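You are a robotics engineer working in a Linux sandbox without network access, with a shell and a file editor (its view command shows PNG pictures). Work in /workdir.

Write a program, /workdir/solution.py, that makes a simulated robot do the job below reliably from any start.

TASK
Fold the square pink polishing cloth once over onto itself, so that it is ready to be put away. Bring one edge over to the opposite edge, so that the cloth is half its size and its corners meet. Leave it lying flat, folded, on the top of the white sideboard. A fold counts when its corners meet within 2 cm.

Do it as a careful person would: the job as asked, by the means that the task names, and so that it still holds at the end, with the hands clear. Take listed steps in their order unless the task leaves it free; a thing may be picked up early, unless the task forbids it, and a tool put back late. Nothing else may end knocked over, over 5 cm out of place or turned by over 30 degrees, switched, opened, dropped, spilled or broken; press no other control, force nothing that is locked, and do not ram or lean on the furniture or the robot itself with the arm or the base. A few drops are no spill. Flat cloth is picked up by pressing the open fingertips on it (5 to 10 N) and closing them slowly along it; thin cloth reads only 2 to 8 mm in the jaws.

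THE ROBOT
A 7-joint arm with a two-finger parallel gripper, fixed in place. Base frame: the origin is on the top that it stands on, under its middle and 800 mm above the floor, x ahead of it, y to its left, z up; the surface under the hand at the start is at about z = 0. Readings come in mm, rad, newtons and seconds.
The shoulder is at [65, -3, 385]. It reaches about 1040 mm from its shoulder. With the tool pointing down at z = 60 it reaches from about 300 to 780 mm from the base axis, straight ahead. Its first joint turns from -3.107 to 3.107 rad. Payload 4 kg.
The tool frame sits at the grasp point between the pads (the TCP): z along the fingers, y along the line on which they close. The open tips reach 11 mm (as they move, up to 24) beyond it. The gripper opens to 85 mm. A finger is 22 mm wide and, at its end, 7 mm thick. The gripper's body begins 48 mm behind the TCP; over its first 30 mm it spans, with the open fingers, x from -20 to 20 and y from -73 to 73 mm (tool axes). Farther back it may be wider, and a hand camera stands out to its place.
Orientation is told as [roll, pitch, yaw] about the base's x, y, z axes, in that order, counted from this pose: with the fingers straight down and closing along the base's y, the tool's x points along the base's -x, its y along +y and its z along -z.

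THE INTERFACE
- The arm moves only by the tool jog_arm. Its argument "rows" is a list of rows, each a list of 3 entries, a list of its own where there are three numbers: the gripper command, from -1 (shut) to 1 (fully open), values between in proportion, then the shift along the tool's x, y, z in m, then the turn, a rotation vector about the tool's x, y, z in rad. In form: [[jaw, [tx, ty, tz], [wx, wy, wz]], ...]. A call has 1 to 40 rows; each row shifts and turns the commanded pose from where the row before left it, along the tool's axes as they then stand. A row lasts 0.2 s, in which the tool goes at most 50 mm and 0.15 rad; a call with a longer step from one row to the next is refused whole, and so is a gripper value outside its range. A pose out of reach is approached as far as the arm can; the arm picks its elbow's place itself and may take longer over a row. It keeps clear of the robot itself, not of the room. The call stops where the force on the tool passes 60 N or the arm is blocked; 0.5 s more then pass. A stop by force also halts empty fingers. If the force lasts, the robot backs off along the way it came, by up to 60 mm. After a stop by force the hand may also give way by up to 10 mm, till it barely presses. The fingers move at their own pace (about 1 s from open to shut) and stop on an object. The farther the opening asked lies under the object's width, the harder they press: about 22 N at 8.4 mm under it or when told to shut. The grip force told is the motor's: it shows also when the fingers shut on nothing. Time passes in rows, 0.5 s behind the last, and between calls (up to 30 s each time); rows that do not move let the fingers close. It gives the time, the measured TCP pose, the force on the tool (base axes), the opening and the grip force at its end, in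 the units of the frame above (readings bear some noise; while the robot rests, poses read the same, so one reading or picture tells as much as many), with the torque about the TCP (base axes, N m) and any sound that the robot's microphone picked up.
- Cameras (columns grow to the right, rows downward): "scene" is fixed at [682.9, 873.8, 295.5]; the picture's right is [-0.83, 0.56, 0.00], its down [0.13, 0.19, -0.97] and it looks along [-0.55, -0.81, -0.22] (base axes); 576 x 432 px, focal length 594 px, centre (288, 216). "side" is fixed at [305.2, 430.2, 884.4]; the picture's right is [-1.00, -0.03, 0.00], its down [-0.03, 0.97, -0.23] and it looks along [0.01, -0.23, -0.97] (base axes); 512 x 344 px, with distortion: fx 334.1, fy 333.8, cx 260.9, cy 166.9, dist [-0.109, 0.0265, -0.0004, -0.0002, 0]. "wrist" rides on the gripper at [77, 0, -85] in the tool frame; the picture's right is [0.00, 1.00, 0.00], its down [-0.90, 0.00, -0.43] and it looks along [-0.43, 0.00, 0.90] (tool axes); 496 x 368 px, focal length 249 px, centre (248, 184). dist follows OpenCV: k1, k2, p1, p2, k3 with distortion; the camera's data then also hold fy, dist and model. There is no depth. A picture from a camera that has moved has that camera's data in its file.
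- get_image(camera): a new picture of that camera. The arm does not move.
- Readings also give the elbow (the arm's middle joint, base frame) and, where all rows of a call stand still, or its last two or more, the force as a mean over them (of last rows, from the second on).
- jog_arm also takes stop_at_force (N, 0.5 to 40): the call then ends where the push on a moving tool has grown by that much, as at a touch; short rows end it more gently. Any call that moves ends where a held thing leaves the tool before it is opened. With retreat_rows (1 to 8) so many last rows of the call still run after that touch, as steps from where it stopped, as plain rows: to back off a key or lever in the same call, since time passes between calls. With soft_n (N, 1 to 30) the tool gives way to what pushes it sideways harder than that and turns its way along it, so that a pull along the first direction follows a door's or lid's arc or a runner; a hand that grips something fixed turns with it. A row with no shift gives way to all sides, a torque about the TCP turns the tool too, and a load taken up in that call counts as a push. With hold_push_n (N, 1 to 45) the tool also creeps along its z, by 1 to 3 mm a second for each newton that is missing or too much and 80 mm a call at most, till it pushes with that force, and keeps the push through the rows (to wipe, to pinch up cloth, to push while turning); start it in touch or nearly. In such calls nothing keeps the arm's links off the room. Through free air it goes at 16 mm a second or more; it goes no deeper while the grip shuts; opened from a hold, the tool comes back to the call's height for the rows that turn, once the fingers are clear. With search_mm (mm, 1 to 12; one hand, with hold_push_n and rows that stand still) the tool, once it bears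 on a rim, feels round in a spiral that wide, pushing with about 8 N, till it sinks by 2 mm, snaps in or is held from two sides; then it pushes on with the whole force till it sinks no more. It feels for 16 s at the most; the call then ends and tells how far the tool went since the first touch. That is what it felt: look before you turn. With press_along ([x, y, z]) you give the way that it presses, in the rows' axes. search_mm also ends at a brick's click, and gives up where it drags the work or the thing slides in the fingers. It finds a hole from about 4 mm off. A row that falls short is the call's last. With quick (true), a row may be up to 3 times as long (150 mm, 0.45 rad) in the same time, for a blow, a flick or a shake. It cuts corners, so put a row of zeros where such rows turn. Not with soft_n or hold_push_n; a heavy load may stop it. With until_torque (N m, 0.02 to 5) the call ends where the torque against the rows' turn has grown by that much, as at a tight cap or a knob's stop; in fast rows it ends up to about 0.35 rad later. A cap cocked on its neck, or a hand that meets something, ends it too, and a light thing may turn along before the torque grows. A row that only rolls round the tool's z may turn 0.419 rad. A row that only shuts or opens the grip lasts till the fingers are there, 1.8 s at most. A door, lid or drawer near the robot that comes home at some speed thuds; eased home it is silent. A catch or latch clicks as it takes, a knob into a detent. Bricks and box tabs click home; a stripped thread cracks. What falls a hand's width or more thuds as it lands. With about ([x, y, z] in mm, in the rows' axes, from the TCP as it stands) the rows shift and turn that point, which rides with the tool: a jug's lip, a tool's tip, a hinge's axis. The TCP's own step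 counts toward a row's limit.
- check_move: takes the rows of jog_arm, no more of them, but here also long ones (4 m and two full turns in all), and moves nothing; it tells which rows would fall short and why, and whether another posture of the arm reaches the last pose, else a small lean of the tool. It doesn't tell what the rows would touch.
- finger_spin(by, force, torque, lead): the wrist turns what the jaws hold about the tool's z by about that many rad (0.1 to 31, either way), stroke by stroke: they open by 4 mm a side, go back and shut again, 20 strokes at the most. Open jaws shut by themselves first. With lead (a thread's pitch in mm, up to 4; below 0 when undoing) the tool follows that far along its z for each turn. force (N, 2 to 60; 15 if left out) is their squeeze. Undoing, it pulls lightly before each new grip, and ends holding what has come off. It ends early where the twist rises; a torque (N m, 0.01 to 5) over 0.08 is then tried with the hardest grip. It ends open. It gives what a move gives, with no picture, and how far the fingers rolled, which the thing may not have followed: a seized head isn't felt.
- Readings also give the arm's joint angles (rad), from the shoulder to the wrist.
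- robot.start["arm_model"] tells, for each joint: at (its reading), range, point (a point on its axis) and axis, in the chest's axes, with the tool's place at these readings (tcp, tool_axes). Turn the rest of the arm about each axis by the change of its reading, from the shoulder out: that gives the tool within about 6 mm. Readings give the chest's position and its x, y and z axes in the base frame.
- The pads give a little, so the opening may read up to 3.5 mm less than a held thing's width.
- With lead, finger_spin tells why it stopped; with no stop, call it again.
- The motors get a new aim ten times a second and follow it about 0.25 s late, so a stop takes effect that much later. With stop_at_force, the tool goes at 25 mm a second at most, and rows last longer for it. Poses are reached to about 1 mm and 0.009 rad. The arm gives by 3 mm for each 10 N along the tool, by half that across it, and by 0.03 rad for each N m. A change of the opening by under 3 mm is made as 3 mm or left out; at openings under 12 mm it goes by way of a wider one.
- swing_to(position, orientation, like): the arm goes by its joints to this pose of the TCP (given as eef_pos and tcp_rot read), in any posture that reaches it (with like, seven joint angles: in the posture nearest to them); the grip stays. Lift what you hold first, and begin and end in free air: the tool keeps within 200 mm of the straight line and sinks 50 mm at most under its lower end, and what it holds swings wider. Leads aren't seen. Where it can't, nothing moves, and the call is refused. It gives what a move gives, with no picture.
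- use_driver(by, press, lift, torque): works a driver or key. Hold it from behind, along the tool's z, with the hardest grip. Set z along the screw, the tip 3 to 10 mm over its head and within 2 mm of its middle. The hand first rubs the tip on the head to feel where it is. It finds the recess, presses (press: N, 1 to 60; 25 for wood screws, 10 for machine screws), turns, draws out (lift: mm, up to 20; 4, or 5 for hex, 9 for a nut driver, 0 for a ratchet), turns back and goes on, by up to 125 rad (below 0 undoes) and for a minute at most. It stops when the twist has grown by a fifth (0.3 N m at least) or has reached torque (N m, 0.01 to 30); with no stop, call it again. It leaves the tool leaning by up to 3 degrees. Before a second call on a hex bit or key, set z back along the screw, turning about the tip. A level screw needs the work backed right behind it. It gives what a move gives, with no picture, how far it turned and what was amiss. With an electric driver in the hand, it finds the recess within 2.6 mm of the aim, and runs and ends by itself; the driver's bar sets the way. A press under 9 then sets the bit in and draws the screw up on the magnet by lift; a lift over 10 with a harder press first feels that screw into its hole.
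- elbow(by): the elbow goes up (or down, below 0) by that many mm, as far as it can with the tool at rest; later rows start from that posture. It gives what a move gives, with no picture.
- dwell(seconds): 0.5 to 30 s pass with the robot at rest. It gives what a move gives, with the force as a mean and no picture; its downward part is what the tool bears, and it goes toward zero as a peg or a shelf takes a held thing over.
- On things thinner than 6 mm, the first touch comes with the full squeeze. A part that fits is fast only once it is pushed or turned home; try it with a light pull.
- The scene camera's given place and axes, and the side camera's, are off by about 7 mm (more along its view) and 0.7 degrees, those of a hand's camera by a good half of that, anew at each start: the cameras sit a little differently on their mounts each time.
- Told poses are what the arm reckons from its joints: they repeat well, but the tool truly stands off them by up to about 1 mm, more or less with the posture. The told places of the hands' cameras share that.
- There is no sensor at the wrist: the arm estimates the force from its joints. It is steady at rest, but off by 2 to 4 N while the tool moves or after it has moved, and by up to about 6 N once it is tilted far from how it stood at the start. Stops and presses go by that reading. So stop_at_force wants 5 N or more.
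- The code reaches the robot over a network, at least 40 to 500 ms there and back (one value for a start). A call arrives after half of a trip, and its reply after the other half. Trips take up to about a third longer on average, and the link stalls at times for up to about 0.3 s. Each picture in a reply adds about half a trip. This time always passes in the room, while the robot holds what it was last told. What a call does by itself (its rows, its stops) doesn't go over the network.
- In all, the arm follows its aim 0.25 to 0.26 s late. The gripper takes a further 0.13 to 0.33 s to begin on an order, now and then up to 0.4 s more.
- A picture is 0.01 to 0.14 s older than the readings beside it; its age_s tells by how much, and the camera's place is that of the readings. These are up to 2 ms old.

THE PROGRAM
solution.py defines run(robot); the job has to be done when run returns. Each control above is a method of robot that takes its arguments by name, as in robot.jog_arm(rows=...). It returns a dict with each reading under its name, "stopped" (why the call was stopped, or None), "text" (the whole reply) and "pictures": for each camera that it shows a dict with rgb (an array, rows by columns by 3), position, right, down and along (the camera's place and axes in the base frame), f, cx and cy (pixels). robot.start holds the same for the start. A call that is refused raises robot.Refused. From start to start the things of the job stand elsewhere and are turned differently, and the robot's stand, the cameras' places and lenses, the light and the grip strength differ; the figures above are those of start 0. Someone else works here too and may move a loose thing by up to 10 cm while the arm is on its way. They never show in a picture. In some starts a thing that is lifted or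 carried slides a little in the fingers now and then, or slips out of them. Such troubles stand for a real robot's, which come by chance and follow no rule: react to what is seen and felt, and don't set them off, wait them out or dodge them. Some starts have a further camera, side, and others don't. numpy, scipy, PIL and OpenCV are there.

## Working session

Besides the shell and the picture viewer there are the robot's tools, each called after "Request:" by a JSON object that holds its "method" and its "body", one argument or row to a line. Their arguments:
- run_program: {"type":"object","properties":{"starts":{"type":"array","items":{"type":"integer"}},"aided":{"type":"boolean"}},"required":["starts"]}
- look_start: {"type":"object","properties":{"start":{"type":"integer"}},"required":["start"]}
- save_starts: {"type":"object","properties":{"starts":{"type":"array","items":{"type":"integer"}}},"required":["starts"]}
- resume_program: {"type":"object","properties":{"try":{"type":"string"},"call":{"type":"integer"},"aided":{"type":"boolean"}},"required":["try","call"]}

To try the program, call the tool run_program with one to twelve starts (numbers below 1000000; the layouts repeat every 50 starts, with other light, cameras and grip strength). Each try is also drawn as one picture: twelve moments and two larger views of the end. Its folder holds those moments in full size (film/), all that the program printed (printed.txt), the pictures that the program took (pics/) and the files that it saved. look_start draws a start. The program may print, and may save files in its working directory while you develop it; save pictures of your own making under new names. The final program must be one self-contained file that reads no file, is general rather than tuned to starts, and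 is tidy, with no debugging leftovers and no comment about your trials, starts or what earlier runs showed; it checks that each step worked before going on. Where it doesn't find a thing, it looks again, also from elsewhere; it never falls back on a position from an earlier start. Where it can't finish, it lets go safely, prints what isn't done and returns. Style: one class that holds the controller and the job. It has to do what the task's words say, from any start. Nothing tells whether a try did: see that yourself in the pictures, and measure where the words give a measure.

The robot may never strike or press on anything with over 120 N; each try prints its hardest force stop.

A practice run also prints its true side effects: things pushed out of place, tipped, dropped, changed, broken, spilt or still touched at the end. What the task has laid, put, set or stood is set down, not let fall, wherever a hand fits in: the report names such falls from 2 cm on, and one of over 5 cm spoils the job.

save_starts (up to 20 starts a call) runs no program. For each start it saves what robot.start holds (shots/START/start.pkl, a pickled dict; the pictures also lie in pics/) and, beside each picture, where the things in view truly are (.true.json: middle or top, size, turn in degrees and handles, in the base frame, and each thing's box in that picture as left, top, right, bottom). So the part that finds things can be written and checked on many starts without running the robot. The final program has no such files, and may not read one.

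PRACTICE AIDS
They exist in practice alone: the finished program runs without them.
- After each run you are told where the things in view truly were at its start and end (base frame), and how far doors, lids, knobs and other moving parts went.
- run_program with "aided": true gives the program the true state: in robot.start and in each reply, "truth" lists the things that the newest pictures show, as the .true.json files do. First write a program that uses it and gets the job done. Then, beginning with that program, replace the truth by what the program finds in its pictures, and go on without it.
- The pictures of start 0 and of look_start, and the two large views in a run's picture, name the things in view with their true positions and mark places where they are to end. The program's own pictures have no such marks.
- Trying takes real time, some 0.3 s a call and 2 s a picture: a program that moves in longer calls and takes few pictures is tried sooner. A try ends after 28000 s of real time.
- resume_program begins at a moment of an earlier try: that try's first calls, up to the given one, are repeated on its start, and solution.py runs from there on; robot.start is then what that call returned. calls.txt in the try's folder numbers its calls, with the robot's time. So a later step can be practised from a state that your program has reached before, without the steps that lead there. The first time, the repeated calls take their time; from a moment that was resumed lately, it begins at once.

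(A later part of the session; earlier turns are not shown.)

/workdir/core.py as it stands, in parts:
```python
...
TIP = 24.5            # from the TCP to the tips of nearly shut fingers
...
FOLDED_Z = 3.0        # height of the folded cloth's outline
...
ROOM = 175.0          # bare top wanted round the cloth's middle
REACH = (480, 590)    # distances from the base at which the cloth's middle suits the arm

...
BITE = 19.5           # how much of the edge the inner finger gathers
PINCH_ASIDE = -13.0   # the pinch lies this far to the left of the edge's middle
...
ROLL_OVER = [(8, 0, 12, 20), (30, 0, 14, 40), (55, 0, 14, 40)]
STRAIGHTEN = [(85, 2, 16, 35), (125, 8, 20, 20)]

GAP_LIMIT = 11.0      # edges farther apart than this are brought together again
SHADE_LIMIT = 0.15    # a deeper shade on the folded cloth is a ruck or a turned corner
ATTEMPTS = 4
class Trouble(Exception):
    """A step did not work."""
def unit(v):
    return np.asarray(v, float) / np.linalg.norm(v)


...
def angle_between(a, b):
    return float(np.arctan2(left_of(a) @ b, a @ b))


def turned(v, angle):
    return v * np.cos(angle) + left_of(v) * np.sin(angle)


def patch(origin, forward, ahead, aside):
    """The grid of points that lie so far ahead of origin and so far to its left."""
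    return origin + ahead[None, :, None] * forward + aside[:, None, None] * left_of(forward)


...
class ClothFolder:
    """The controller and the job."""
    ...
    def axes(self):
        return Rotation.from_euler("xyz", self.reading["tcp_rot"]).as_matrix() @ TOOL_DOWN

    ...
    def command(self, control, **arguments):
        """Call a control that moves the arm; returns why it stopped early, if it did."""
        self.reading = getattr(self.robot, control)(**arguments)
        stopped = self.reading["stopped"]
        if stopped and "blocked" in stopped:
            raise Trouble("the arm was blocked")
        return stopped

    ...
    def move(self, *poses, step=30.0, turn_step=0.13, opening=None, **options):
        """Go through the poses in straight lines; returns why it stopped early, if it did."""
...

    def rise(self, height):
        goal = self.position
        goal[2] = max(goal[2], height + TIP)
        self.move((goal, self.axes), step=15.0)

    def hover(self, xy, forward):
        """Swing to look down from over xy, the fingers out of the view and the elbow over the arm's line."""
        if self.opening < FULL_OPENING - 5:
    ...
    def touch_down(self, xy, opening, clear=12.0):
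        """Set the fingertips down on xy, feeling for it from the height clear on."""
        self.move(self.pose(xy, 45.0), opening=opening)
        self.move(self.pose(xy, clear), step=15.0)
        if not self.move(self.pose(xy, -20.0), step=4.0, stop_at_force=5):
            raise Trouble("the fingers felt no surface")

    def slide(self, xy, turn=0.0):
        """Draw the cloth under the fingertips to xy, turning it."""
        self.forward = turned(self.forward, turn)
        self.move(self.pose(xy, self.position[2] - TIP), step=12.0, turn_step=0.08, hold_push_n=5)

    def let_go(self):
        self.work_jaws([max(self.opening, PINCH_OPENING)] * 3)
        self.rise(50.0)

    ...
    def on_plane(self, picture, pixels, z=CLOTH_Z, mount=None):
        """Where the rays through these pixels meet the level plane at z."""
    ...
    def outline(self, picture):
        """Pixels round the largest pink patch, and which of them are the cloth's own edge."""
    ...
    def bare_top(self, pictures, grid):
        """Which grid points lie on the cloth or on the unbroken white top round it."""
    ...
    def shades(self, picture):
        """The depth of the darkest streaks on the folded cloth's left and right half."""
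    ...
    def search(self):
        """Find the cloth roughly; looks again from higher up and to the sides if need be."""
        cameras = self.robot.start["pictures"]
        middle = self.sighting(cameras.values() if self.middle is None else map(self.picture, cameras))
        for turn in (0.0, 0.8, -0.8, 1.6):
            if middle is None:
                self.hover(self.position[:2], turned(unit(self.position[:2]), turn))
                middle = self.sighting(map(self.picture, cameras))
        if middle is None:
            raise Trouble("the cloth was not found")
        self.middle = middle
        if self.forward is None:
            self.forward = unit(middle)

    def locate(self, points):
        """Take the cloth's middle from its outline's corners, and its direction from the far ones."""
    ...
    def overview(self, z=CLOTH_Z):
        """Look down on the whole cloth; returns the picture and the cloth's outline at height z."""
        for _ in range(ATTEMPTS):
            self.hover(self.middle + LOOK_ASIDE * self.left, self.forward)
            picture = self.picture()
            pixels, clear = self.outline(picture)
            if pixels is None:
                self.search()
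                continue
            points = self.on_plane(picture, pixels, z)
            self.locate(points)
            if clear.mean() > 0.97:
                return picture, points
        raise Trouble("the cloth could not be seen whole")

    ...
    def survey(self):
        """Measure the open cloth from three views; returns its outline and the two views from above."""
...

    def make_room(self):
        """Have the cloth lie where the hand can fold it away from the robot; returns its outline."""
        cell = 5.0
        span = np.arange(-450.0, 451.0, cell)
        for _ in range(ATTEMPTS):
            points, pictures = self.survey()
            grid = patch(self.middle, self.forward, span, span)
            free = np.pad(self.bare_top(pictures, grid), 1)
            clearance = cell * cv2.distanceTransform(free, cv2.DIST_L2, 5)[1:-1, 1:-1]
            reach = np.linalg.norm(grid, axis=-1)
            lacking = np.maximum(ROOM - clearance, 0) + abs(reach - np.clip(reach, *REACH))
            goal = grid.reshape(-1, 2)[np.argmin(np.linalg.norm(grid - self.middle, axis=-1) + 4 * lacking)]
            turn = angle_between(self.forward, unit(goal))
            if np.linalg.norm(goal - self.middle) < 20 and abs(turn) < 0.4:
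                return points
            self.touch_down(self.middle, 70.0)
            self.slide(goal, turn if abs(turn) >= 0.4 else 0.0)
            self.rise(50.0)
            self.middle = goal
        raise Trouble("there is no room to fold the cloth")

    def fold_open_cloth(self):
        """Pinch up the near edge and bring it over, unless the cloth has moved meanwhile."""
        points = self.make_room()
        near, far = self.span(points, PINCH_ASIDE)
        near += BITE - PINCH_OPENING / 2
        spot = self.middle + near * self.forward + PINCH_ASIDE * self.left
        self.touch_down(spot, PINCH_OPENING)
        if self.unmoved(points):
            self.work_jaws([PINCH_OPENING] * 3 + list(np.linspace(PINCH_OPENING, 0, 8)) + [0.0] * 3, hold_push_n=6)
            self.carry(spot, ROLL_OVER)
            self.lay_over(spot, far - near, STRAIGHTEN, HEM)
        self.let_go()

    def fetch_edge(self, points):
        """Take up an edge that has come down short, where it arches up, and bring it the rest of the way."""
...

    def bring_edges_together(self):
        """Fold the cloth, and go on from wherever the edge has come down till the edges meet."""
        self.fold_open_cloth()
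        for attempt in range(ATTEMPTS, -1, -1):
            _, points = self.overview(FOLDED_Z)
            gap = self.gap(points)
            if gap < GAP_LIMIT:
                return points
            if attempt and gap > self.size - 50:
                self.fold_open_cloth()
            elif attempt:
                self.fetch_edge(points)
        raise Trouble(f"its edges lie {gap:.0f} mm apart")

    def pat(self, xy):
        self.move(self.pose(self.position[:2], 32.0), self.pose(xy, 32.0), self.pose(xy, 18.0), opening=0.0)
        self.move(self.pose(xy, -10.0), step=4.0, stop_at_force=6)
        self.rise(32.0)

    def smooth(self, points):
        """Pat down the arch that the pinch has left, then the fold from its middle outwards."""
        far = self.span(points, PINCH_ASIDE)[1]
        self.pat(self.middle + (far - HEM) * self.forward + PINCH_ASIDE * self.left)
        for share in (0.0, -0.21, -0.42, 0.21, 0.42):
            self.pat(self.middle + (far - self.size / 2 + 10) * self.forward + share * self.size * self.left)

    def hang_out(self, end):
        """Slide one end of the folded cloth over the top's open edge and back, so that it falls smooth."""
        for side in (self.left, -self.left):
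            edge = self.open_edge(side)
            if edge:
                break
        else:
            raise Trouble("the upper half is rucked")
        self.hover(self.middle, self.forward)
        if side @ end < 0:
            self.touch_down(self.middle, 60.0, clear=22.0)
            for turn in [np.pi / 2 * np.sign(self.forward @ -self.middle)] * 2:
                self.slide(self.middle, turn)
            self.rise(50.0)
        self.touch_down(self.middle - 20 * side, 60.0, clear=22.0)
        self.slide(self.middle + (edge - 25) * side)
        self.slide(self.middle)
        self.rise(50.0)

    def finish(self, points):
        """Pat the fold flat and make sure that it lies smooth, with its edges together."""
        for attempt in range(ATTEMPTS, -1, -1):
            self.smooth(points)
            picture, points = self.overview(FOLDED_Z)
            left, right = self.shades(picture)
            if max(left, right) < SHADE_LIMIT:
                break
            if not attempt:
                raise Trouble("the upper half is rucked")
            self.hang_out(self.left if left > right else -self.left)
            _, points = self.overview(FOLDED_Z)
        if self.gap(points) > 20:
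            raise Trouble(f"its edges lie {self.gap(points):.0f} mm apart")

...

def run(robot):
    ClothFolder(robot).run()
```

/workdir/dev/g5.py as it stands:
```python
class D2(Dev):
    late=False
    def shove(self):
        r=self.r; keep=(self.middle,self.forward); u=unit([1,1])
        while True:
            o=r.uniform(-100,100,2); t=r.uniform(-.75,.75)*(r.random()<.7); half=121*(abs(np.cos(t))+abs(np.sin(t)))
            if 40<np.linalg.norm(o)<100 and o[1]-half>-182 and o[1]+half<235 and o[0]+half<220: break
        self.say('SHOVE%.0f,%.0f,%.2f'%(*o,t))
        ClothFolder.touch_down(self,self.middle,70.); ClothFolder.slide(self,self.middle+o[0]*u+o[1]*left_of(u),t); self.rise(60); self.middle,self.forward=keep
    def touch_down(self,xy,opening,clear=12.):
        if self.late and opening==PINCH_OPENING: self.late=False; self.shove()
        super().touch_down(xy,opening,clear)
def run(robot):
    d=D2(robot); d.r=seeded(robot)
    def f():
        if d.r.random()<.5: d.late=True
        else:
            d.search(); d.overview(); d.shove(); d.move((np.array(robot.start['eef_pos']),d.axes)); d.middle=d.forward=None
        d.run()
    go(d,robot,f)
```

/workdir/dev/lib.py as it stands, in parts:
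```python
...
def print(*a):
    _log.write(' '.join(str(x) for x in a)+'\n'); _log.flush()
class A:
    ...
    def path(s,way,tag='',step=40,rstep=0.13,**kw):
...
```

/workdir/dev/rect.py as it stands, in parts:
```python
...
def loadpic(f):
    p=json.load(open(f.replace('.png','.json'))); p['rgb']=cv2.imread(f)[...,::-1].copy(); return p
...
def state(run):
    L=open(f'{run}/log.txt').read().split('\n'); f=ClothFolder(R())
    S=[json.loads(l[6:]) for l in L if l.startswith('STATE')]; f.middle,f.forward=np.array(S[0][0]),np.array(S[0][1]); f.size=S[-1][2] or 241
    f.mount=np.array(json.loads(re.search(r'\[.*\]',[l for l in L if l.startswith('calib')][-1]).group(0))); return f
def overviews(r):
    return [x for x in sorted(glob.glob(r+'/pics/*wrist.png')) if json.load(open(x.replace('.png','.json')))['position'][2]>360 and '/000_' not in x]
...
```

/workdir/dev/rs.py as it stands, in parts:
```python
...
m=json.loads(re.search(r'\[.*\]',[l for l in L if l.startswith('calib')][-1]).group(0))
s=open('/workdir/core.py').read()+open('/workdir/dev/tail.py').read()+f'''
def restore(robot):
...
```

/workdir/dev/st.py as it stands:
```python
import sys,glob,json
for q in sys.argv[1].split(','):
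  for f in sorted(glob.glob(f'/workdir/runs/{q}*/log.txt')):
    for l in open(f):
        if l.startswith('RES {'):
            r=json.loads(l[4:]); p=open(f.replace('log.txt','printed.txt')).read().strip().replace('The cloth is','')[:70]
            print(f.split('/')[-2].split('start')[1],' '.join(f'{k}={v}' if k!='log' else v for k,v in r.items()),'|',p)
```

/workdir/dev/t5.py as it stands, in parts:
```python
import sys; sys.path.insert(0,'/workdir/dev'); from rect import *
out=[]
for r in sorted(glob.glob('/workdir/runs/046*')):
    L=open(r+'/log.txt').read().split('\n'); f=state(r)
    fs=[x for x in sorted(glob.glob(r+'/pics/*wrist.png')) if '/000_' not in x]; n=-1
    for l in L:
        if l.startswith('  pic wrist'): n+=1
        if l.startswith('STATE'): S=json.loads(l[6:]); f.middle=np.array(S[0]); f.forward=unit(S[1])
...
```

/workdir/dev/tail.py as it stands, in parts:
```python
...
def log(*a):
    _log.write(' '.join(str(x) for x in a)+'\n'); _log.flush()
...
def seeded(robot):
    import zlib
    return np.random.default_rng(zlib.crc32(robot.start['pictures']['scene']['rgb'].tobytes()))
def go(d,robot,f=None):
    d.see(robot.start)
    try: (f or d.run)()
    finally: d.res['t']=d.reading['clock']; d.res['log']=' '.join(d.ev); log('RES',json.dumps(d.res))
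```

View /workdir/pics/m.png

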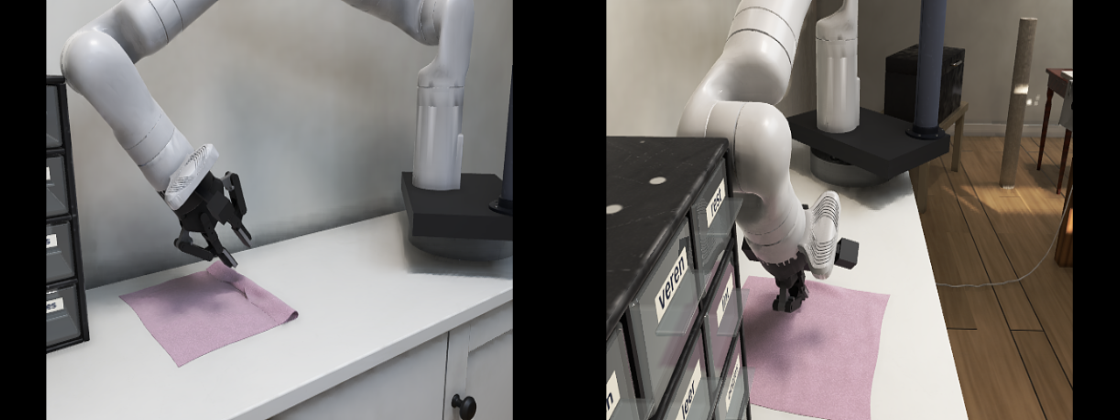

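```bash
cd /workdir && grep -rhoE "stopped (in row [0-9]+)?:? ?[a-zA-Z][^\"]{0,90}" runs/*/log.txt runs/*/printed.txt runs/*/calls.txt 2>/dev/null | sed -E 's/row [0-9]+/row N/' | cut -c1-90 | sort | uniq -c | sort -rn | head -8
python3 - <<'E'
s=open('/workdir/core.py').read()
s=s.replace("STRAIGHTEN = [(85, 2, 16, 35), (125, 8, 20, 20)]","STRAIGHTEN = [(85, 2, 16, 30), (125, 8, 20, 15)]")
s=s.replace('''REACH = (480''','''WRIST_AHEAD = 160.0   # the leaning wrist comes this far beyond that middle
WRIST_ROOM = 70.0     # and wants so much bare top round it
REACH = (480''')
a=s.index('    def make_room(self):'); b=s.index('    def fold_open_cloth(self):')
s=s[:a]+'''    def roomy_place(self, pictures, forward):
        """The nearest place for the cloth's middle that leaves the arm room to fold it along forward."""
        cell = 5.0
        span = np.arange(-450.0, 451.0, cell)
        grid = patch(self.middle, forward, span, span)
        free = np.pad(self.bare_top(pictures, grid), 1)
        clearance = cell * cv2.distanceTransform(free, cv2.DIST_L2, 5)[1:-1, 1:-1]
        at_wrist = np.roll(clearance, -round(WRIST_AHEAD / cell), axis=1)
        reach = np.linalg.norm(grid, axis=-1)
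        lacking = (np.maximum(ROOM - clearance, 0) + np.maximum(WRIST_ROOM - at_wrist, 0)
                   + abs(reach - np.clip(reach, *REACH)))
        return grid.reshape(-1, 2)[np.argmin(np.linalg.norm(grid - self.middle, axis=-1) + 4 * lacking)]

    def make_room(self):
        """Have the cloth lie where the hand can fold it away from the robot; returns its outline."""
        for _ in range(ATTEMPTS):
            points, pictures = self.survey()
            turn = angle_between(self.forward, self.middle)
            turn = turn if abs(turn) > 0.35 else 0.0
            goal = self.roomy_place(pictures, turned(self.forward, turn))
            if np.linalg.norm(goal - self.middle) < 18 and not turn:
                return points
            self.touch_down(self.middle, 70.0)
            self.slide(goal, turn)
            self.rise(50.0)
            self.middle = goal
        raise Trouble("there is no room to fold it")

'''+s[b:]
s=s.replace('''    def rise(self, height):
        goal = self.position
        goal[2] = max(goal[2], height + TIP)
        self.move((goal, self.axes), step=15.0)
''','''    def rise(self, height):
        """Lift the fingertips to at least this height and stand the hand up."""
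        goal = self.position
        goal[2] = max(goal[2], height + TIP)
        upright = Rotation.from_rotvec(np.cross(self.axes[:, 2], [0.0, 0.0, -1.0])).as_matrix() @ self.axes
        self.move((goal, upright), step=15.0)
''')
open('/workdir/core.py','w').write(s)
E
cat > dev/t6.py <<'E'
import sys; sys.path.insert(0,'/workdir/dev'); from rect import *
for r in sorted(glob.glob('/workdir/runs/04[0456]*')):
    f=state(r); L=open(r+'/log.txt').read().split('\n')
    fs=[x for x in sorted(glob.glob(r+'/pics/*wrist.png')) if '/000_' not in x]
    k=sum(l.startswith('  pic wrist') for l in L[:[i for i,l in enumerate(L) if l.startswith('calib True')][0]])
    P=[loadpic(x) for x in fs[k-3:k-1]]; f.locate(f.on_plane(P[0],f.outline(P[0])[0]))
    g=f.roomy_place(P,f.forward)-f.middle; a=np.arange(0,400.,2); fr=f.bare_top(P,patch(f.middle,f.forward,a,np.arange(-40,41.,2))).min(0)
    print(r[-3:],(g@np.array([f.forward,f.left]).T).round().astype(int).tolist(),int(a[np.argmin(fr)]),'%.2f'%angle_between(f.forward,f.middle),end=' | ')
E
python3 dev/t6.py
```

```text
    701 stopped in row N: the force on the tool changed by as much as was asked; the commanded pos
    585 stopped in row N: the force on the tool changed by as much as was aske
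     59 stopped in row N: the arm was blocked (upper arm on something outside); the commanded pose
     13 stopped in row N: the held thing left the tool; the commanded pose is now the measured one
      9 stopped in row N: the arm was blocked; the commanded pose is now the measured one []
      2 stopped in row N: the arm was blocked (forearm on something outside); 
      1 stopped in row N: the force on the tool passed its limit at 60 N (the readings are from af
      1 stopped in row N: the force on the tool changed by as much as was ask
150 [-5, 10] 212 -0.20 | 152 [-10, 0] 210 -0.17 | 153 [-10, 0] 210 -0.08 | 156 [-10, 0] 210 -0.18 | 159 [-10, 0] 216 -0.17 | 202 [-10, 5] 210 -0.17 | 203 [-10, 0] 212 -0.09 | 302 [-10, 5] 210 -0.17 | 303 [-5, 10] 210 -0.09 | 352 [-10, 5] 210 -0.17 | 353 [-10, 0] 210 -0.10 | 452 [-5, 10] 210 -0.17 | 453 [-10, 5] 210 -0.09 | 202 [-10, 5] 210 -0.17 | 203 [-10, 0] 212 -0.09 | 206 [-10, 5] 210 -0.19 | 210 [-5, 5] 210 -0.19 | 253 [-10, 5] 210 -0.09 | 256 [-10, 5] 210 -0.18 | 302 [-10, 5] 208 -0.17 | 159 [-5, 5] 210 -0.16 | 203 [-10, 5] 210 -0.09 | 206 [-10, 0] 210 -0.19 | 253 [-5, 10] 210 -0.09 | 302 [-10, 5] 210 -0.17 | 
```

```bash
cd /workdir && python3 - <<'E'
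s=open('/workdir/core.py').read()
s=s.replace("WRIST_ROOM = 70.0 ","WRIST_ROOM = 60.0 ")
s=s.replace('''        if stopped and "blocked" in stopped:
            raise Trouble("the arm was blocked")''','''        if stopped and ("blocked" in stopped or "passed its limit" in stopped):
            raise Trouble("the arm met an obstacle")''')
open('/workdir/core.py','w').write(s)
t=open('/workdir/dev/g5.py').read()
t=t.replace("""o=r.uniform(-100,100,2); t=r.uniform(-.75,.75)*(r.random()<.7); half""","""o=r.uniform(-100,100,2); t=T; half""").replace("        while True:\n","        T=r.choice([-1,1])*r.uniform(.15,.75) if r.random()<.7 else 0.0\n        while True:\n").replace("if 40<np.linalg.norm(o)<100 and","if 30<np.linalg.norm(o)<100 and (T or o[0]>30) and")
open('/workdir/dev/g5.py','w').write(t)
E
python3 dev/t6.py; cat core.py dev/tail.py dev/g5.py > solution.py
```

```text
150 [0, 0] 212 -0.20 | 152 [0, 0] 210 -0.17 | 153 [0, 0] 210 -0.08 | 156 [0, 0] 210 -0.18 | 159 [0, 0] 216 -0.17 | 202 [0, 0] 210 -0.17 | 203 [0, 0] 212 -0.09 | 302 [0, 0] 210 -0.17 | 303 [0, 0] 210 -0.09 | 352 [0, 0] 210 -0.17 | 353 [0, 0] 210 -0.10 | 452 [0, 0] 210 -0.17 | 453 [0, 0] 210 -0.09 | 202 [0, 0] 210 -0.17 | 203 [0, 0] 212 -0.09 | 206 [0, 0] 210 -0.19 | 210 [0, 0] 210 -0.19 | 253 [0, 0] 210 -0.09 | 256 [0, 0] 210 -0.18 | 302 [0, 0] 208 -0.17 | 159 [0, 0] 210 -0.16 | 203 [0, 0] 210 -0.09 | 206 [0, 0] 210 -0.19 | 253 [0, 0] 210 -0.09 | 302 [0, 0] 210 -0.17 | 
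```

Request:
{"method": "run_program", "body": {
  "starts": [200,202,203,206,253,256,302],
  "aided": true
}}

```text
start 200: the program ran to its end; ended at 146 s after 66 calls; force stops 0; side effects: none; picture: runs/048_start200/film.png
truly, at the start (base frame, mm): polishing cloth middle [403.0, 273.0, 1.0], its own corners [[396.0, 448.0, 1.0], [233.0, 274.0, 1.0], [408.0, 107.0, 1.0], [571.0, 282.0, 1.0]], 100% lying open; sideboard top top [370.0, 266.0, 0.0], turned -135.0 degrees; top sideboard drawer middle [324.0, 313.0, -170.0], slid to 0.0 (shut 0.0, open 308.0)
truly, at the end (base frame, mm): polishing cloth middle [427.0, 310.0, 2.0], its own corners [[402.0, 446.0, 1.0], [406.0, 443.0, 3.0], [542.0, 246.0, 4.0], [539.0, 247.0, 1.0]], 52% lying open; sideboard top top [370.0, 266.0, 0.0], turned -135.0 degrees; top right findings cabinet drawer middle [664.0, 403.0, 248.0], slid to 0.0 (shut 0.0, open 125.0); second right findings cabinet drawer middle [664.0, 403.0, 175.0], slid to 0.0 (shut 0.0, open 125.0); third right findings cabinet drawer middle [664.0, 403.0, 102.0], slid to 0.0 (shut 0.0, open 125.0); top third findings cabinet drawer middle [733.0, 472.0, 248.0], slid to 0.0 (shut 0.0, open 125.0); second third findings cabinet drawer middle [733.0, 472.0, 175.0], slid to 0.0 (shut 0.0, open 125.0); bottom right findings cabinet drawer middle [664.0, 403.0, 29.0], slid to 0.0 (shut 0.0, open 125.0); third third findings cabinet drawer middle [733.0, 472.0, 102.0], slid to 0.0 (shut 0.0, open 125.0); bottom third findings cabinet drawer middle [733.0, 472.0, 29.0], slid to 0.0 (shut 0.0, open 125.0)
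truly, parts that move: top sideboard drawer slides from 0 (shut) to 308 (open) mm: 0 at the start, 0 to 0 on the way, 0 at the end; top right findings cabinet drawer slides from 0 (shut) to 125 (open) mm: 0 at the start, 0 to 0 on the way, 0 at the end; second right findings cabinet drawer slides from 0 (shut) to 125 (open) mm: 0 at the start, 0 to 0 on the way, 0 at the end; third right findings cabinet drawer slides from 0 (shut) to 125 (open) mm: 0 at the start, 0 to 0 on the way, 0 at the end; top third findings cabinet drawer slides from 0 (shut) to 125 (open) mm: 0 at the start, 0 to 0 on the way, 0 at the end; bottom right findings cabinet drawer slides from 0 (shut) to 125 (open) mm: 0 at the start, 0 to 0 on the way, 0 at the end; second third findings cabinet drawer slides from 0 (shut) to 125 (open) mm: 0 at the start, 0 to 0 on the way, 0 at the end; third third findings cabinet drawer slides from 0 (shut) to 125 (open) mm: 0 at the start, 0 to 0 on the way, 0 at the end
The cloth is folded and lies flat.

start 202: the program ran to its end; ended at 147 s after 66 calls; force stops 0; side effects: none; picture: runs/048_start202/film.png
truly, at the start (base frame, mm): polishing cloth middle [474.0, 344.0, 1.0], its own corners [[467.0, 519.0, 1.0], [304.0, 345.0, 1.0], [479.0, 178.0, 1.0], [642.0, 352.0, 1.0]], 100% lying open; sideboard top top [441.0, 337.0, 0.0], turned -135.0 degrees; top sideboard drawer middle [394.0, 383.0, -170.0], slid to 0.0 (shut 0.0, open 308.0)
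truly, at the end (base frame, mm): polishing cloth middle [464.0, 397.0, 2.0], its own corners [[423.0, 529.0, 1.0], [427.0, 527.0, 3.0], [585.0, 348.0, 4.0], [583.0, 347.0, 1.0]], 52% lying open; sideboard top top [441.0, 337.0, 0.0], turned -135.0 degrees; top right findings cabinet drawer middle [735.0, 473.0, 248.0], slid to 0.0 (shut 0.0, open 125.0); second right findings cabinet drawer middle [735.0, 473.0, 175.0], slid to 0.0 (shut 0.0, open 125.0); third right findings cabinet drawer middle [735.0, 473.0, 102.0], slid to 0.0 (shut 0.0, open 125.0); top third findings cabinet drawer middle [804.0, 542.0, 248.0], slid to 0.0 (shut 0.0, open 125.0); bottom right findings cabinet drawer middle [735.0, 473.0, 29.0], slid to 0.0 (shut 0.0, open 125.0); second third findings cabinet drawer middle [804.0, 542.0, 175.0], slid to 0.0 (shut 0.0, open 125.0); third third findings cabinet drawer middle [804.0, 542.0, 102.0], slid to 0.0 (shut 0.0, open 125.0)
truly, parts that move: top sideboard drawer slides from 0 (shut) to 308 (open) mm: 0 at the start, 0 to 0 on the way, 0 at the end; top right findings cabinet drawer slides from 0 (shut) to 125 (open) mm: 0 at the start, 0 to 0 on the way, 0 at the end; second right findings cabinet drawer slides from 0 (shut) to 125 (open) mm: 0 at the start, 0 to 0 on the way, 0 at the end; third right findings cabinet drawer slides from 0 (shut) to 125 (open) mm: 0 at the start, 0 to 0 on the way, 0 at the end; top third findings cabinet drawer slides from 0 (shut) to 125 (open) mm: 0 at the start, 0 to 0 on the way, 0 at the end; bottom right findings cabinet drawer slides from 0 (shut) to 125 (open) mm: 0 at the start, 0 to 0 on the way, 0 at the end; second third findings cabinet drawer slides from 0 (shut) to 125 (open) mm: 0 at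 the start, 0 to 0 on the way, 0 at the end; third third findings cabinet drawer slides from 0 (shut) to 125 (open) mm: 0 at the start, 0 to 0 on the way, 0 at the end
The cloth is folded and lies flat.

start 203: the program ran to its end; ended at 171 s after 78 calls; force stops 0; side effects: none; picture: runs/048_start203/film.png
truly, at the start (base frame, mm): polishing cloth middle [403.0, 344.0, 1.0], its own corners [[396.0, 519.0, 1.0], [233.0, 345.0, 1.0], [408.0, 178.0, 1.0], [571.0, 352.0, 1.0]], 100% lying open; sideboard top top [371.0, 337.0, 0.0], turned -135.0 degrees
truly, at the end (base frame, mm): polishing cloth middle [396.0, 347.0, 2.0], its own corners [[364.0, 481.0, 1.0], [363.0, 478.0, 3.0], [514.0, 294.0, 4.0], [512.0, 289.0, 1.0]], 51% lying open; sideboard top top [371.0, 337.0, 0.0], turned -135.0 degrees; top right findings cabinet drawer middle [664.0, 473.0, 248.0], slid to 0.0 (shut 0.0, open 125.0); second right findings cabinet drawer middle [664.0, 473.0, 175.0], slid to 0.0 (shut 0.0, open 125.0); third right findings cabinet drawer middle [664.0, 473.0, 102.0], slid to 0.0 (shut 0.0, open 125.0); bottom right findings cabinet drawer middle [664.0, 473.0, 29.0], slid to 0.0 (shut 0.0, open 125.0); second third findings cabinet drawer middle [733.0, 542.0, 175.0], slid to 0.0 (shut 0.0, open 125.0); third third findings cabinet drawer middle [733.0, 542.0, 102.0], slid to 0.0 (shut 0.0, open 125.0)
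truly, parts that move: top right findings cabinet drawer slides from 0 (shut) to 125 (open) mm: 0 at the start, 0 to 0 on the way, 0 at the end; second right findings cabinet drawer slides from 0 (shut) to 125 (open) mm: 0 at the start, 0 to 0 on the way, 0 at the end; third right findings cabinet drawer slides from 0 (shut) to 125 (open) mm: 0 at the start, 0 to 0 on the way, 0 at the end; bottom right findings cabinet drawer slides from 0 (shut) to 125 (open) mm: 0 at the start, 0 to 0 on the way, 0 at the end; second third findings cabinet drawer slides from 0 (shut) to 125 (open) mm: 0 at the start, 0 to 0 on the way, 0 at the end; third third findings cabinet drawer slides from 0 (shut) to 125 (open) mm: 0 at the start, 0 to 0 on the way, 0 at the end; top sideboard drawer slides from 0 (shut) to 308 (open) mm: 0 at the start, 0 to 0 on the way, 0 at the end; bottom third findings cabinet drawer slides from 0 (shut) to 125 (open) mm: 0 at the start, 0 to 0 on the way, 0 at the end
The cloth is folded and lies flat.

start 206: the program ran to its end; ended at 141 s after 66 calls; force stops 0; side effects: none; picture: runs/048_start206/film.png
truly, at the start (base frame, mm): polishing cloth middle [439.0, 309.0, 1.0], its own corners [[432.0, 484.0, 1.0], [268.0, 309.0, 1.0], [443.0, 142.0, 1.0], [606.0, 317.0, 1.0]], 100% lying open; sideboard top top [406.0, 301.0, 0.0], turned -135.0 degrees
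truly, at the end (base frame, mm): polishing cloth middle [450.0, 409.0, 2.0], its own corners [[386.0, 530.0, 1.0], [386.0, 528.0, 3.0], [578.0, 389.0, 4.0], [577.0, 381.0, 1.0]], 52% lying open; sideboard top top [406.0, 301.0, 0.0], turned -135.0 degrees; top right findings cabinet drawer middle [700.0, 438.0, 248.0], slid to 0.0 (shut 0.0, open 125.0); second right findings cabinet drawer middle [700.0, 438.0, 175.0], slid to 0.0 (shut 0.0, open 125.0); third right findings cabinet drawer middle [700.0, 438.0, 102.0], slid to 0.0 (shut 0.0, open 125.0); top third findings cabinet drawer middle [768.0, 507.0, 248.0], slid to 0.0 (shut 0.0, open 125.0); second third findings cabinet drawer middle [768.0, 507.0, 175.0], slid to 0.0 (shut 0.0, open 125.0); bottom right findings cabinet drawer middle [700.0, 438.0, 29.0], slid to 0.0 (shut 0.0, open 125.0); third third findings cabinet drawer middle [768.0, 507.0, 102.0], slid to 0.0 (shut 0.0, open 125.0); bottom third findings cabinet drawer middle [768.0, 507.0, 29.0], slid to 0.0 (shut 0.0, open 125.0)
truly, parts that move: top right findings cabinet drawer slides from 0 (shut) to 125 (open) mm: 0 at the start, 0 to 0 on the way, 0 at the end; second right findings cabinet drawer slides from 0 (shut) to 125 (open) mm: 0 at the start, 0 to 0 on the way, 0 at the end; third right findings cabinet drawer slides from 0 (shut) to 125 (open) mm: 0 at the start, 0 to 0 on the way, 0 at the end; top third findings cabinet drawer slides from 0 (shut) to 125 (open) mm: 0 at the start, 0 to 0 on the way, 0 at the end; bottom right findings cabinet drawer slides from 0 (shut) to 125 (open) mm: 0 at the start, 0 to 0 on the way, 0 at the end; second third findings cabinet drawer slides from 0 (shut) to 125 (open) mm: 0 at the start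, 0 to 0 on the way, 0 at the end; third third findings cabinet drawer slides from 0 (shut) to 125 (open) mm: 0 at the start, 0 to 0 on the way, 0 at the end; bottom third findings cabinet drawer slides from 0 (shut) to 125 (open) mm: 0 at the start, 0 to 0 on the way, 0 at the end
The cloth is folded and lies flat.

start 253: the program ran to its end; ended at 173 s after 78 calls; force stops 0; side effects: none; picture: runs/048_start253/film.png
truly, at the start (base frame, mm): polishing cloth middle [403.0, 344.0, 1.0], its own corners [[396.0, 519.0, 1.0], [233.0, 345.0, 1.0], [408.0, 178.0, 1.0], [571.0, 352.0, 1.0]], 100% lying open; sideboard top top [370.0, 337.0, 0.0], turned -135.0 degrees
truly, at the end (base frame, mm): polishing cloth middle [433.0, 415.0, 2.0], its own corners [[393.0, 546.0, 1.0], [395.0, 544.0, 3.0], [555.0, 367.0, 4.0], [552.0, 365.0, 1.0]], 51% lying open; sideboard top top [370.0, 337.0, 0.0], turned -135.0 degrees; top right findings cabinet drawer middle [664.0, 474.0, 248.0], slid to 0.0 (shut 0.0, open 125.0); second right findings cabinet drawer middle [664.0, 474.0, 175.0], slid to 0.0 (shut 0.0, open 125.0); third right findings cabinet drawer middle [664.0, 474.0, 102.0], slid to 0.0 (shut 0.0, open 125.0); top third findings cabinet drawer middle [733.0, 542.0, 248.0], slid to 0.0 (shut 0.0, open 125.0); second third findings cabinet drawer middle [733.0, 542.0, 175.0], slid to 0.0 (shut 0.0, open 125.0); bottom right findings cabinet drawer middle [664.0, 474.0, 29.0], slid to 0.0 (shut 0.0, open 125.0); third third findings cabinet drawer middle [733.0, 542.0, 102.0], slid to 0.0 (shut 0.0, open 125.0); bottom third findings cabinet drawer middle [733.0, 542.0, 29.0], slid to 0.0 (shut 0.0, open 125.0); top second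 findings cabinet drawer middle [801.0, 611.0, 248.0], slid to 0.0 (shut 0.0, open 125.0); second second findings cabinet drawer middle [801.0, 611.0, 175.0], slid to 0.0 (shut 0.0, open 125.0)
truly, parts that move: top right findings cabinet drawer slides from 0 (shut) to 125 (open) mm: 0 at the start, 0 to 0 on the way, 0 at the end; second right findings cabinet drawer slides from 0 (shut) to 125 (open) mm: 0 at the start, 0 to 0 on the way, 0 at the end; third right findings cabinet drawer slides from 0 (shut) to 125 (open) mm: 0 at the start, 0 to 0 on the way, 0 at the end; top third findings cabinet drawer slides from 0 (shut) to 125 (open) mm: 0 at the start, 0 to 0 on the way, 0 at the end; bottom right findings cabinet drawer slides from 0 (shut) to 125 (open) mm: 0 at the start, 0 to 0 on the way, 0 at the end; second third findings cabinet drawer slides from 0 (shut) to 125 (open) mm: 0 at the start, 0 to 0 on the way, 0 at the end; third third findings cabinet drawer slides from 0 (shut) to 125 (open) mm: 0 at the start, 0 to 0 on the way, 0 at the end; top sideboard drawer slides from 0 (shut) to 308 (open) mm: 0 at the start, 0 to 0 on the way, 0 at the end
The cloth is folded and lies flat.

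start 256: the program ran to its end; ended at 27 s after 19 calls; force stops 0; side effects: none; picture: runs/048_start256/film.png
truly, at the start (base frame, mm): polishing cloth middle [439.0, 309.0, 1.0], its own corners [[431.0, 484.0, 1.0], [268.0, 309.0, 1.0], [443.0, 143.0, 1.0], [606.0, 317.0, 1.0]], 100% lying open; sideboard top top [406.0, 301.0, 0.0], turned -135.0 degrees
truly, at the end (base frame, mm): polishing cloth middle [525.0, 354.0, 1.0], its own corners [[518.0, 529.0, 1.0], [354.0, 356.0, 1.0], [528.0, 188.0, 1.0], [692.0, 361.0, 1.0]], 100% lying open; sideboard top top [406.0, 301.0, 0.0], turned -135.0 degrees; top right findings cabinet drawer middle [700.0, 438.0, 248.0], slid to 0.0 (shut 0.0, open 125.0); second right findings cabinet drawer middle [700.0, 438.0, 175.0], slid to 0.0 (shut 0.0, open 125.0); third right findings cabinet drawer middle [700.0, 438.0, 102.0], slid to 0.0 (shut 0.0, open 125.0); top third findings cabinet drawer middle [768.0, 507.0, 248.0], slid to 0.0 (shut 0.0, open 125.0); second third findings cabinet drawer middle [768.0, 507.0, 175.0], slid to 0.0 (shut 0.0, open 125.0); bottom right findings cabinet drawer middle [700.0, 438.0, 29.0], slid to 0.0 (shut 0.0, open 125.0); third third findings cabinet drawer middle [768.0, 507.0, 102.0], slid to 0.0 (shut 0.0, open 125.0); top second findings cabinet drawer middle [837.0, 575.0, 248.0], slid to 0.0 (shut 0.0, open 125.0); bottom third findings cabinet drawer middle [768.0, 507.0, 29.0], slid to 0.0 (shut 0.0, open 125.0)
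truly, parts that move: top right findings cabinet drawer slides from 0 (shut) to 125 (open) mm: 0 at the start, 0 to 0 on the way, 0 at the end; second right findings cabinet drawer slides from 0 (shut) to 125 (open) mm: 0 at the start, 0 to 0 on the way, 0 at the end; third right findings cabinet drawer slides from 0 (shut) to 125 (open) mm: 0 at the start, 0 to 0 on the way, 0 at the end; top third findings cabinet drawer slides from 0 (shut) to 125 (open) mm: 0 at the start, 0 to 0 on the way, 0 at the end; bottom right findings cabinet drawer slides from 0 (shut) to 125 (open) mm: 0 at the start, 0 to 0 on the way, 0 at the end; second third findings cabinet drawer slides from 0 (shut) to 125 (open) mm: 0 at the start, 0 to 0 on the way, 0 at the end; top second findings cabinet drawer slides from 0 (shut) to 125 (open) mm: 0 at the start, 0 to 0 on the way, 0 at the end; third third findings cabinet drawer slides from 0 (shut) to 125 (open) mm: 0 at the start, 0 to 0 on the way, 0 at the end
The cloth is not properly folded: the cloth could not be seen whole.

start 302: the program ran to its end; ended at 177 s after 78 calls; force stops 0; side effects: none; picture: runs/048_start302/film.png
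truly, at the start (base frame, mm): polishing cloth middle [474.0, 344.0, 1.0], its own corners [[467.0, 519.0, 1.0], [304.0, 345.0, 1.0], [479.0, 178.0, 1.0], [642.0, 352.0, 1.0]], 100% lying open; sideboard top top [441.0, 337.0, 0.0], turned -135.0 degrees
truly, at the end (base frame, mm): polishing cloth middle [485.0, 407.0, 2.0], its own corners [[451.0, 541.0, 1.0], [451.0, 539.0, 3.0], [605.0, 357.0, 4.0], [602.0, 351.0, 1.0]], 52% lying open; sideboard top top [441.0, 337.0, 0.0], turned -135.0 degrees; top right findings cabinet drawer middle [735.0, 474.0, 248.0], slid to 0.0 (shut 0.0, open 125.0); second right findings cabinet drawer middle [735.0, 474.0, 175.0], slid to 0.0 (shut 0.0, open 125.0); third right findings cabinet drawer middle [735.0, 474.0, 102.0], slid to 0.0 (shut 0.0, open 125.0); bottom right findings cabinet drawer middle [735.0, 474.0, 29.0], slid to 0.0 (shut 0.0, open 125.0); third third findings cabinet drawer middle [803.0, 542.0, 102.0], slid to 0.0 (shut 0.0, open 125.0); bottom third findings cabinet drawer middle [803.0, 542.0, 29.0], slid to 0.0 (shut 0.0, open 125.0)
truly, parts that move: second right findings cabinet drawer slides from 0 (shut) to 125 (open) mm: 0 at the start, 0 to 0 on the way, 0 at the end; third right findings cabinet drawer slides from 0 (shut) to 125 (open) mm: 0 at the start, 0 to 0 on the way, 0 at the end; bottom right findings cabinet drawer slides from 0 (shut) to 125 (open) mm: 0 at the start, 0 to 0 on the way, 0 at the end; top sideboard drawer slides from 0 (shut) to 308 (open) mm: 0 at the start, 0 to 0 on the way, 0 at the end; middle sideboard drawer slides from 0 (shut) to 308 (open) mm: 0 at the start, 0 to 0 on the way, 0 at the end; bottom third findings cabinet drawer slides from 0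 (shut) to 125 (open) mm: 0 at the start, 0 to 0 on the way, 0 at the end; third third findings cabinet drawer slides from 0 (shut) to 125 (open) mm: 0 at the start, 0 to 0 on the way, 0 at the end; top right findings cabinet drawer slides from 0 (shut) to 125 (open) mm: 0 at the start, 0 to 0 on the way, 0 at the end
The cloth is folded and lies flat.
```

```bash
cd /workdir && python3 dev/st.py 048
```

```text
200 ev=-167 t=146.3 SHOVE-36,11,0.55 slide34/-0.7 pinch21.8/-10.7 w1.6 gap-2[[1,-1],[4,-7]]z15 sh0.03/0.04 gap3[[2,-3],[2,-5]]z10 |  folded and lies flat.
202 ev=-177 t=146.3 SHOVE-21,59,0.54 slide9/-0.6 pinch20.9/-11.5 w1.6 gap-1[[3,1],[2,-5]]z14 sh0.02/0.04 gap3[[2,-1],[2,-4]]z10 |  folded and lies flat.
203 ev=-133 t=170.6 SHOVE-99,-6,0.59 pinch98.2/57.8 moved gap251[[-238,-3],[-239,-3]]z2 slide55/-0.7 pinch19.5/-12.3 w1.6 gap-1[[3,4],[-2,-2]]z14 sh0.03/0.05 gap1[[5,3],[-3,-2]]z11 |  folded and lies flat.
206 ev=-134 t=140.9 SHOVE30,63,0.43 slide10/-0.5 pinch20.2/-12.6 w1.9 gap2[[6,4],[-2,-1]]z14 sh0.04/0.04 gap5[[7,4],[-2,-1]]z11 |  folded and lies flat.
253 ev=-115 t=172.3 SHOVE31,25,-0.44 pinch-22.8/-87.1 moved gap251[[-239,-2],[-239,-2]]z2 slide14/0.4 pinch20.8/-11.6 w1.5 gap1[[4,1],[2,-5]]z15 sh0.03/0.04 gap4[[4,-1],[0,-3]]z10 |  folded and lies flat.
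256 ev=-152 t=26.9 SHOVE94,-31,0.00 |  not properly folded: the cloth could not be seen whole.
302 ev=-97 t=176.7 SHOVE49,38,0.47 pinch-42.1/4.2 moved gap250[[-239,-4],[-239,-4]]z2 slide46/-0.6 pinch22.1/-11.5 w1.5 gap2[[4,3],[0,-4]]z14 sh0.04/0.05 gap4[[6,3],[-1,-2]]z10 |  folded and lies flat.
```

```bash
cd /workdir && python3 - <<'E'
import sys; sys.path.insert(0,'/workdir/dev'); from rect import *
r='/workdir/runs/048_start256'; f=ClothFolder(R()); ims=[]
for x in overviews(r)[-4:-2]:
    p=loadpic(x); px,cl=f.outline(p); im=p['rgb'][...,::-1].copy(); print(cl.mean())
    for q in px[~cl]: cv2.circle(im,tuple(np.round(q).astype(int).tolist()),1,(0,0,255),-1)
    ims.append(im)
cv2.imwrite('/workdir/pics/m.png',np.hstack(ims))
E
```

```text
0.9516129032258065
0.9326923076923077
```

View /workdir/pics/m.png

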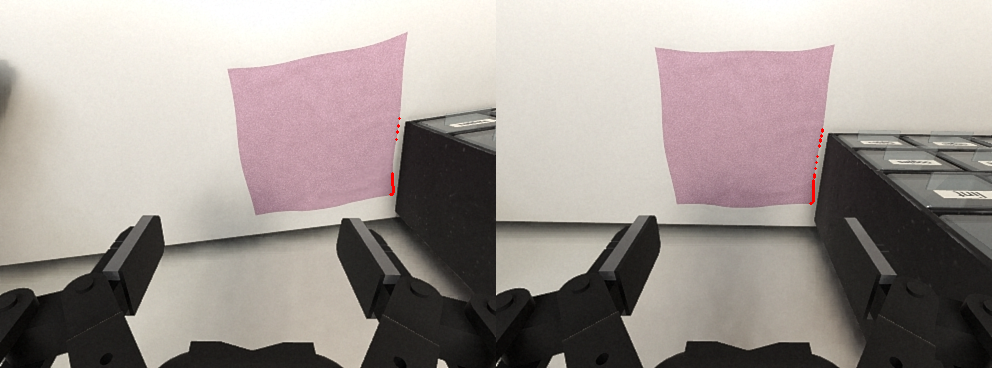

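```bash
cd /workdir && python3 - <<'E'
s=open('/workdir/core.py').read()
s=s.replace('''        self.middle = middle
        if self.forward is None:
            self.forward = unit(middle)
''','''        self.middle = middle
''')
s=s.replace('''            points = self.on_plane(picture, pixels, z)
            self.locate(points)
            if clear.mean() > 0.97:
''','''            aim, points = self.middle, self.on_plane(picture, pixels, z)
            self.locate(points)
            centred = np.linalg.norm(self.middle - aim) < 10
            if clear.mean() > (0.75 if centred else 0.97):
''')
a=s.index('    def bring_edges_together(self):'); b=s.index('    def pat(self, xy):')
s=s[:a]+'''    def bring_edges_together(self):
        """Fold the cloth, going on from wherever the edge has come down; returns the folded outline."""
        points, lies_open = None, True
        for _ in range(ATTEMPTS + 1):
            if lies_open:
                self.fold_open_cloth()
            else:
                self.fetch_edge(points)
            _, points = self.overview(FOLDED_Z)
            gap = self.gap(points)
            if gap < CLOSE_GAP:
                break
            lies_open = gap > self.size - 50
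        return points

'''+s[b:]
a=s.index('    def finish(self, points):'); b=s.index('def run(robot):')
s=s[:a]+'''    def flatten(self, points):
        """Pat the fold flat and rid it of rucks; returns its outline."""
        rucked_end = None
        for _ in range(ATTEMPTS):
            if rucked_end is not None:
                self.hang_out(rucked_end)
                _, points = self.overview(FOLDED_Z)
            self.smooth(points)
            picture, points = self.overview(FOLDED_Z)
            left, right = self.shades(picture)
            if max(left, right) < SHADE_LIMIT:
                return points
            rucked_end = self.left if left > right else -self.left
        raise Trouble("its upper half is rucked")

    def check_edges(self, points):
        gap = abs(self.gap(points))
        if gap > WIDEST_GAP:
            raise Trouble(f"its edges lie about {gap:.0f} mm apart")

    def run(self):
        try:
            self.search()
            points = self.bring_edges_together()
            self.check_edges(points)
            self.check_edges(self.flatten(points))
            print("The cloth is folded and lies flat.")
        except (Trouble, self.robot.Refused) as trouble:
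            print(f"The cloth is not properly folded: {trouble}.")
            try:
                self.let_go()
            except (Trouble, self.robot.Refused) as hindrance:
                print(f"The hand may not be clear of it: {hindrance}.")


'''+s[b:]
s=s.replace('''GAP_LIMIT = 11.0      # edges farther apart than this are brought together again
''','''CLOSE_GAP = 11.0      # edges farther apart than this are brought together again
WIDEST_GAP = 20.0     # beyond this, the fold does not count
''')
s=s.replace('raise Trouble("the upper half is rucked")','raise Trouble("its upper half is rucked")')
open('/workdir/core.py','w').write(s)
t=open('/workdir/dev/g5.py').read().replace("d.search(); d.overview()","d.search(); d.forward=unit(d.middle); d.overview()")
open('/workdir/dev/g5.py','w').write(t)
E
cat > dev/g3.py <<'E'
class D2(Dev):
    k=1.0
    def carry(self,spot,w): super().carry(spot,[(a,s*self.k,h,l) for a,s,h,l in w])
def run(robot):
    global PINCH_ASIDE,BITE
    d=D2(robot); r=seeded(robot); PINCH_ASIDE=float(r.uniform(0,8)); BITE=float(r.uniform(22,27)); go(d,robot)
E
cat core.py dev/tail.py dev/g3.py > solution.py
```

```text
(no output)
```

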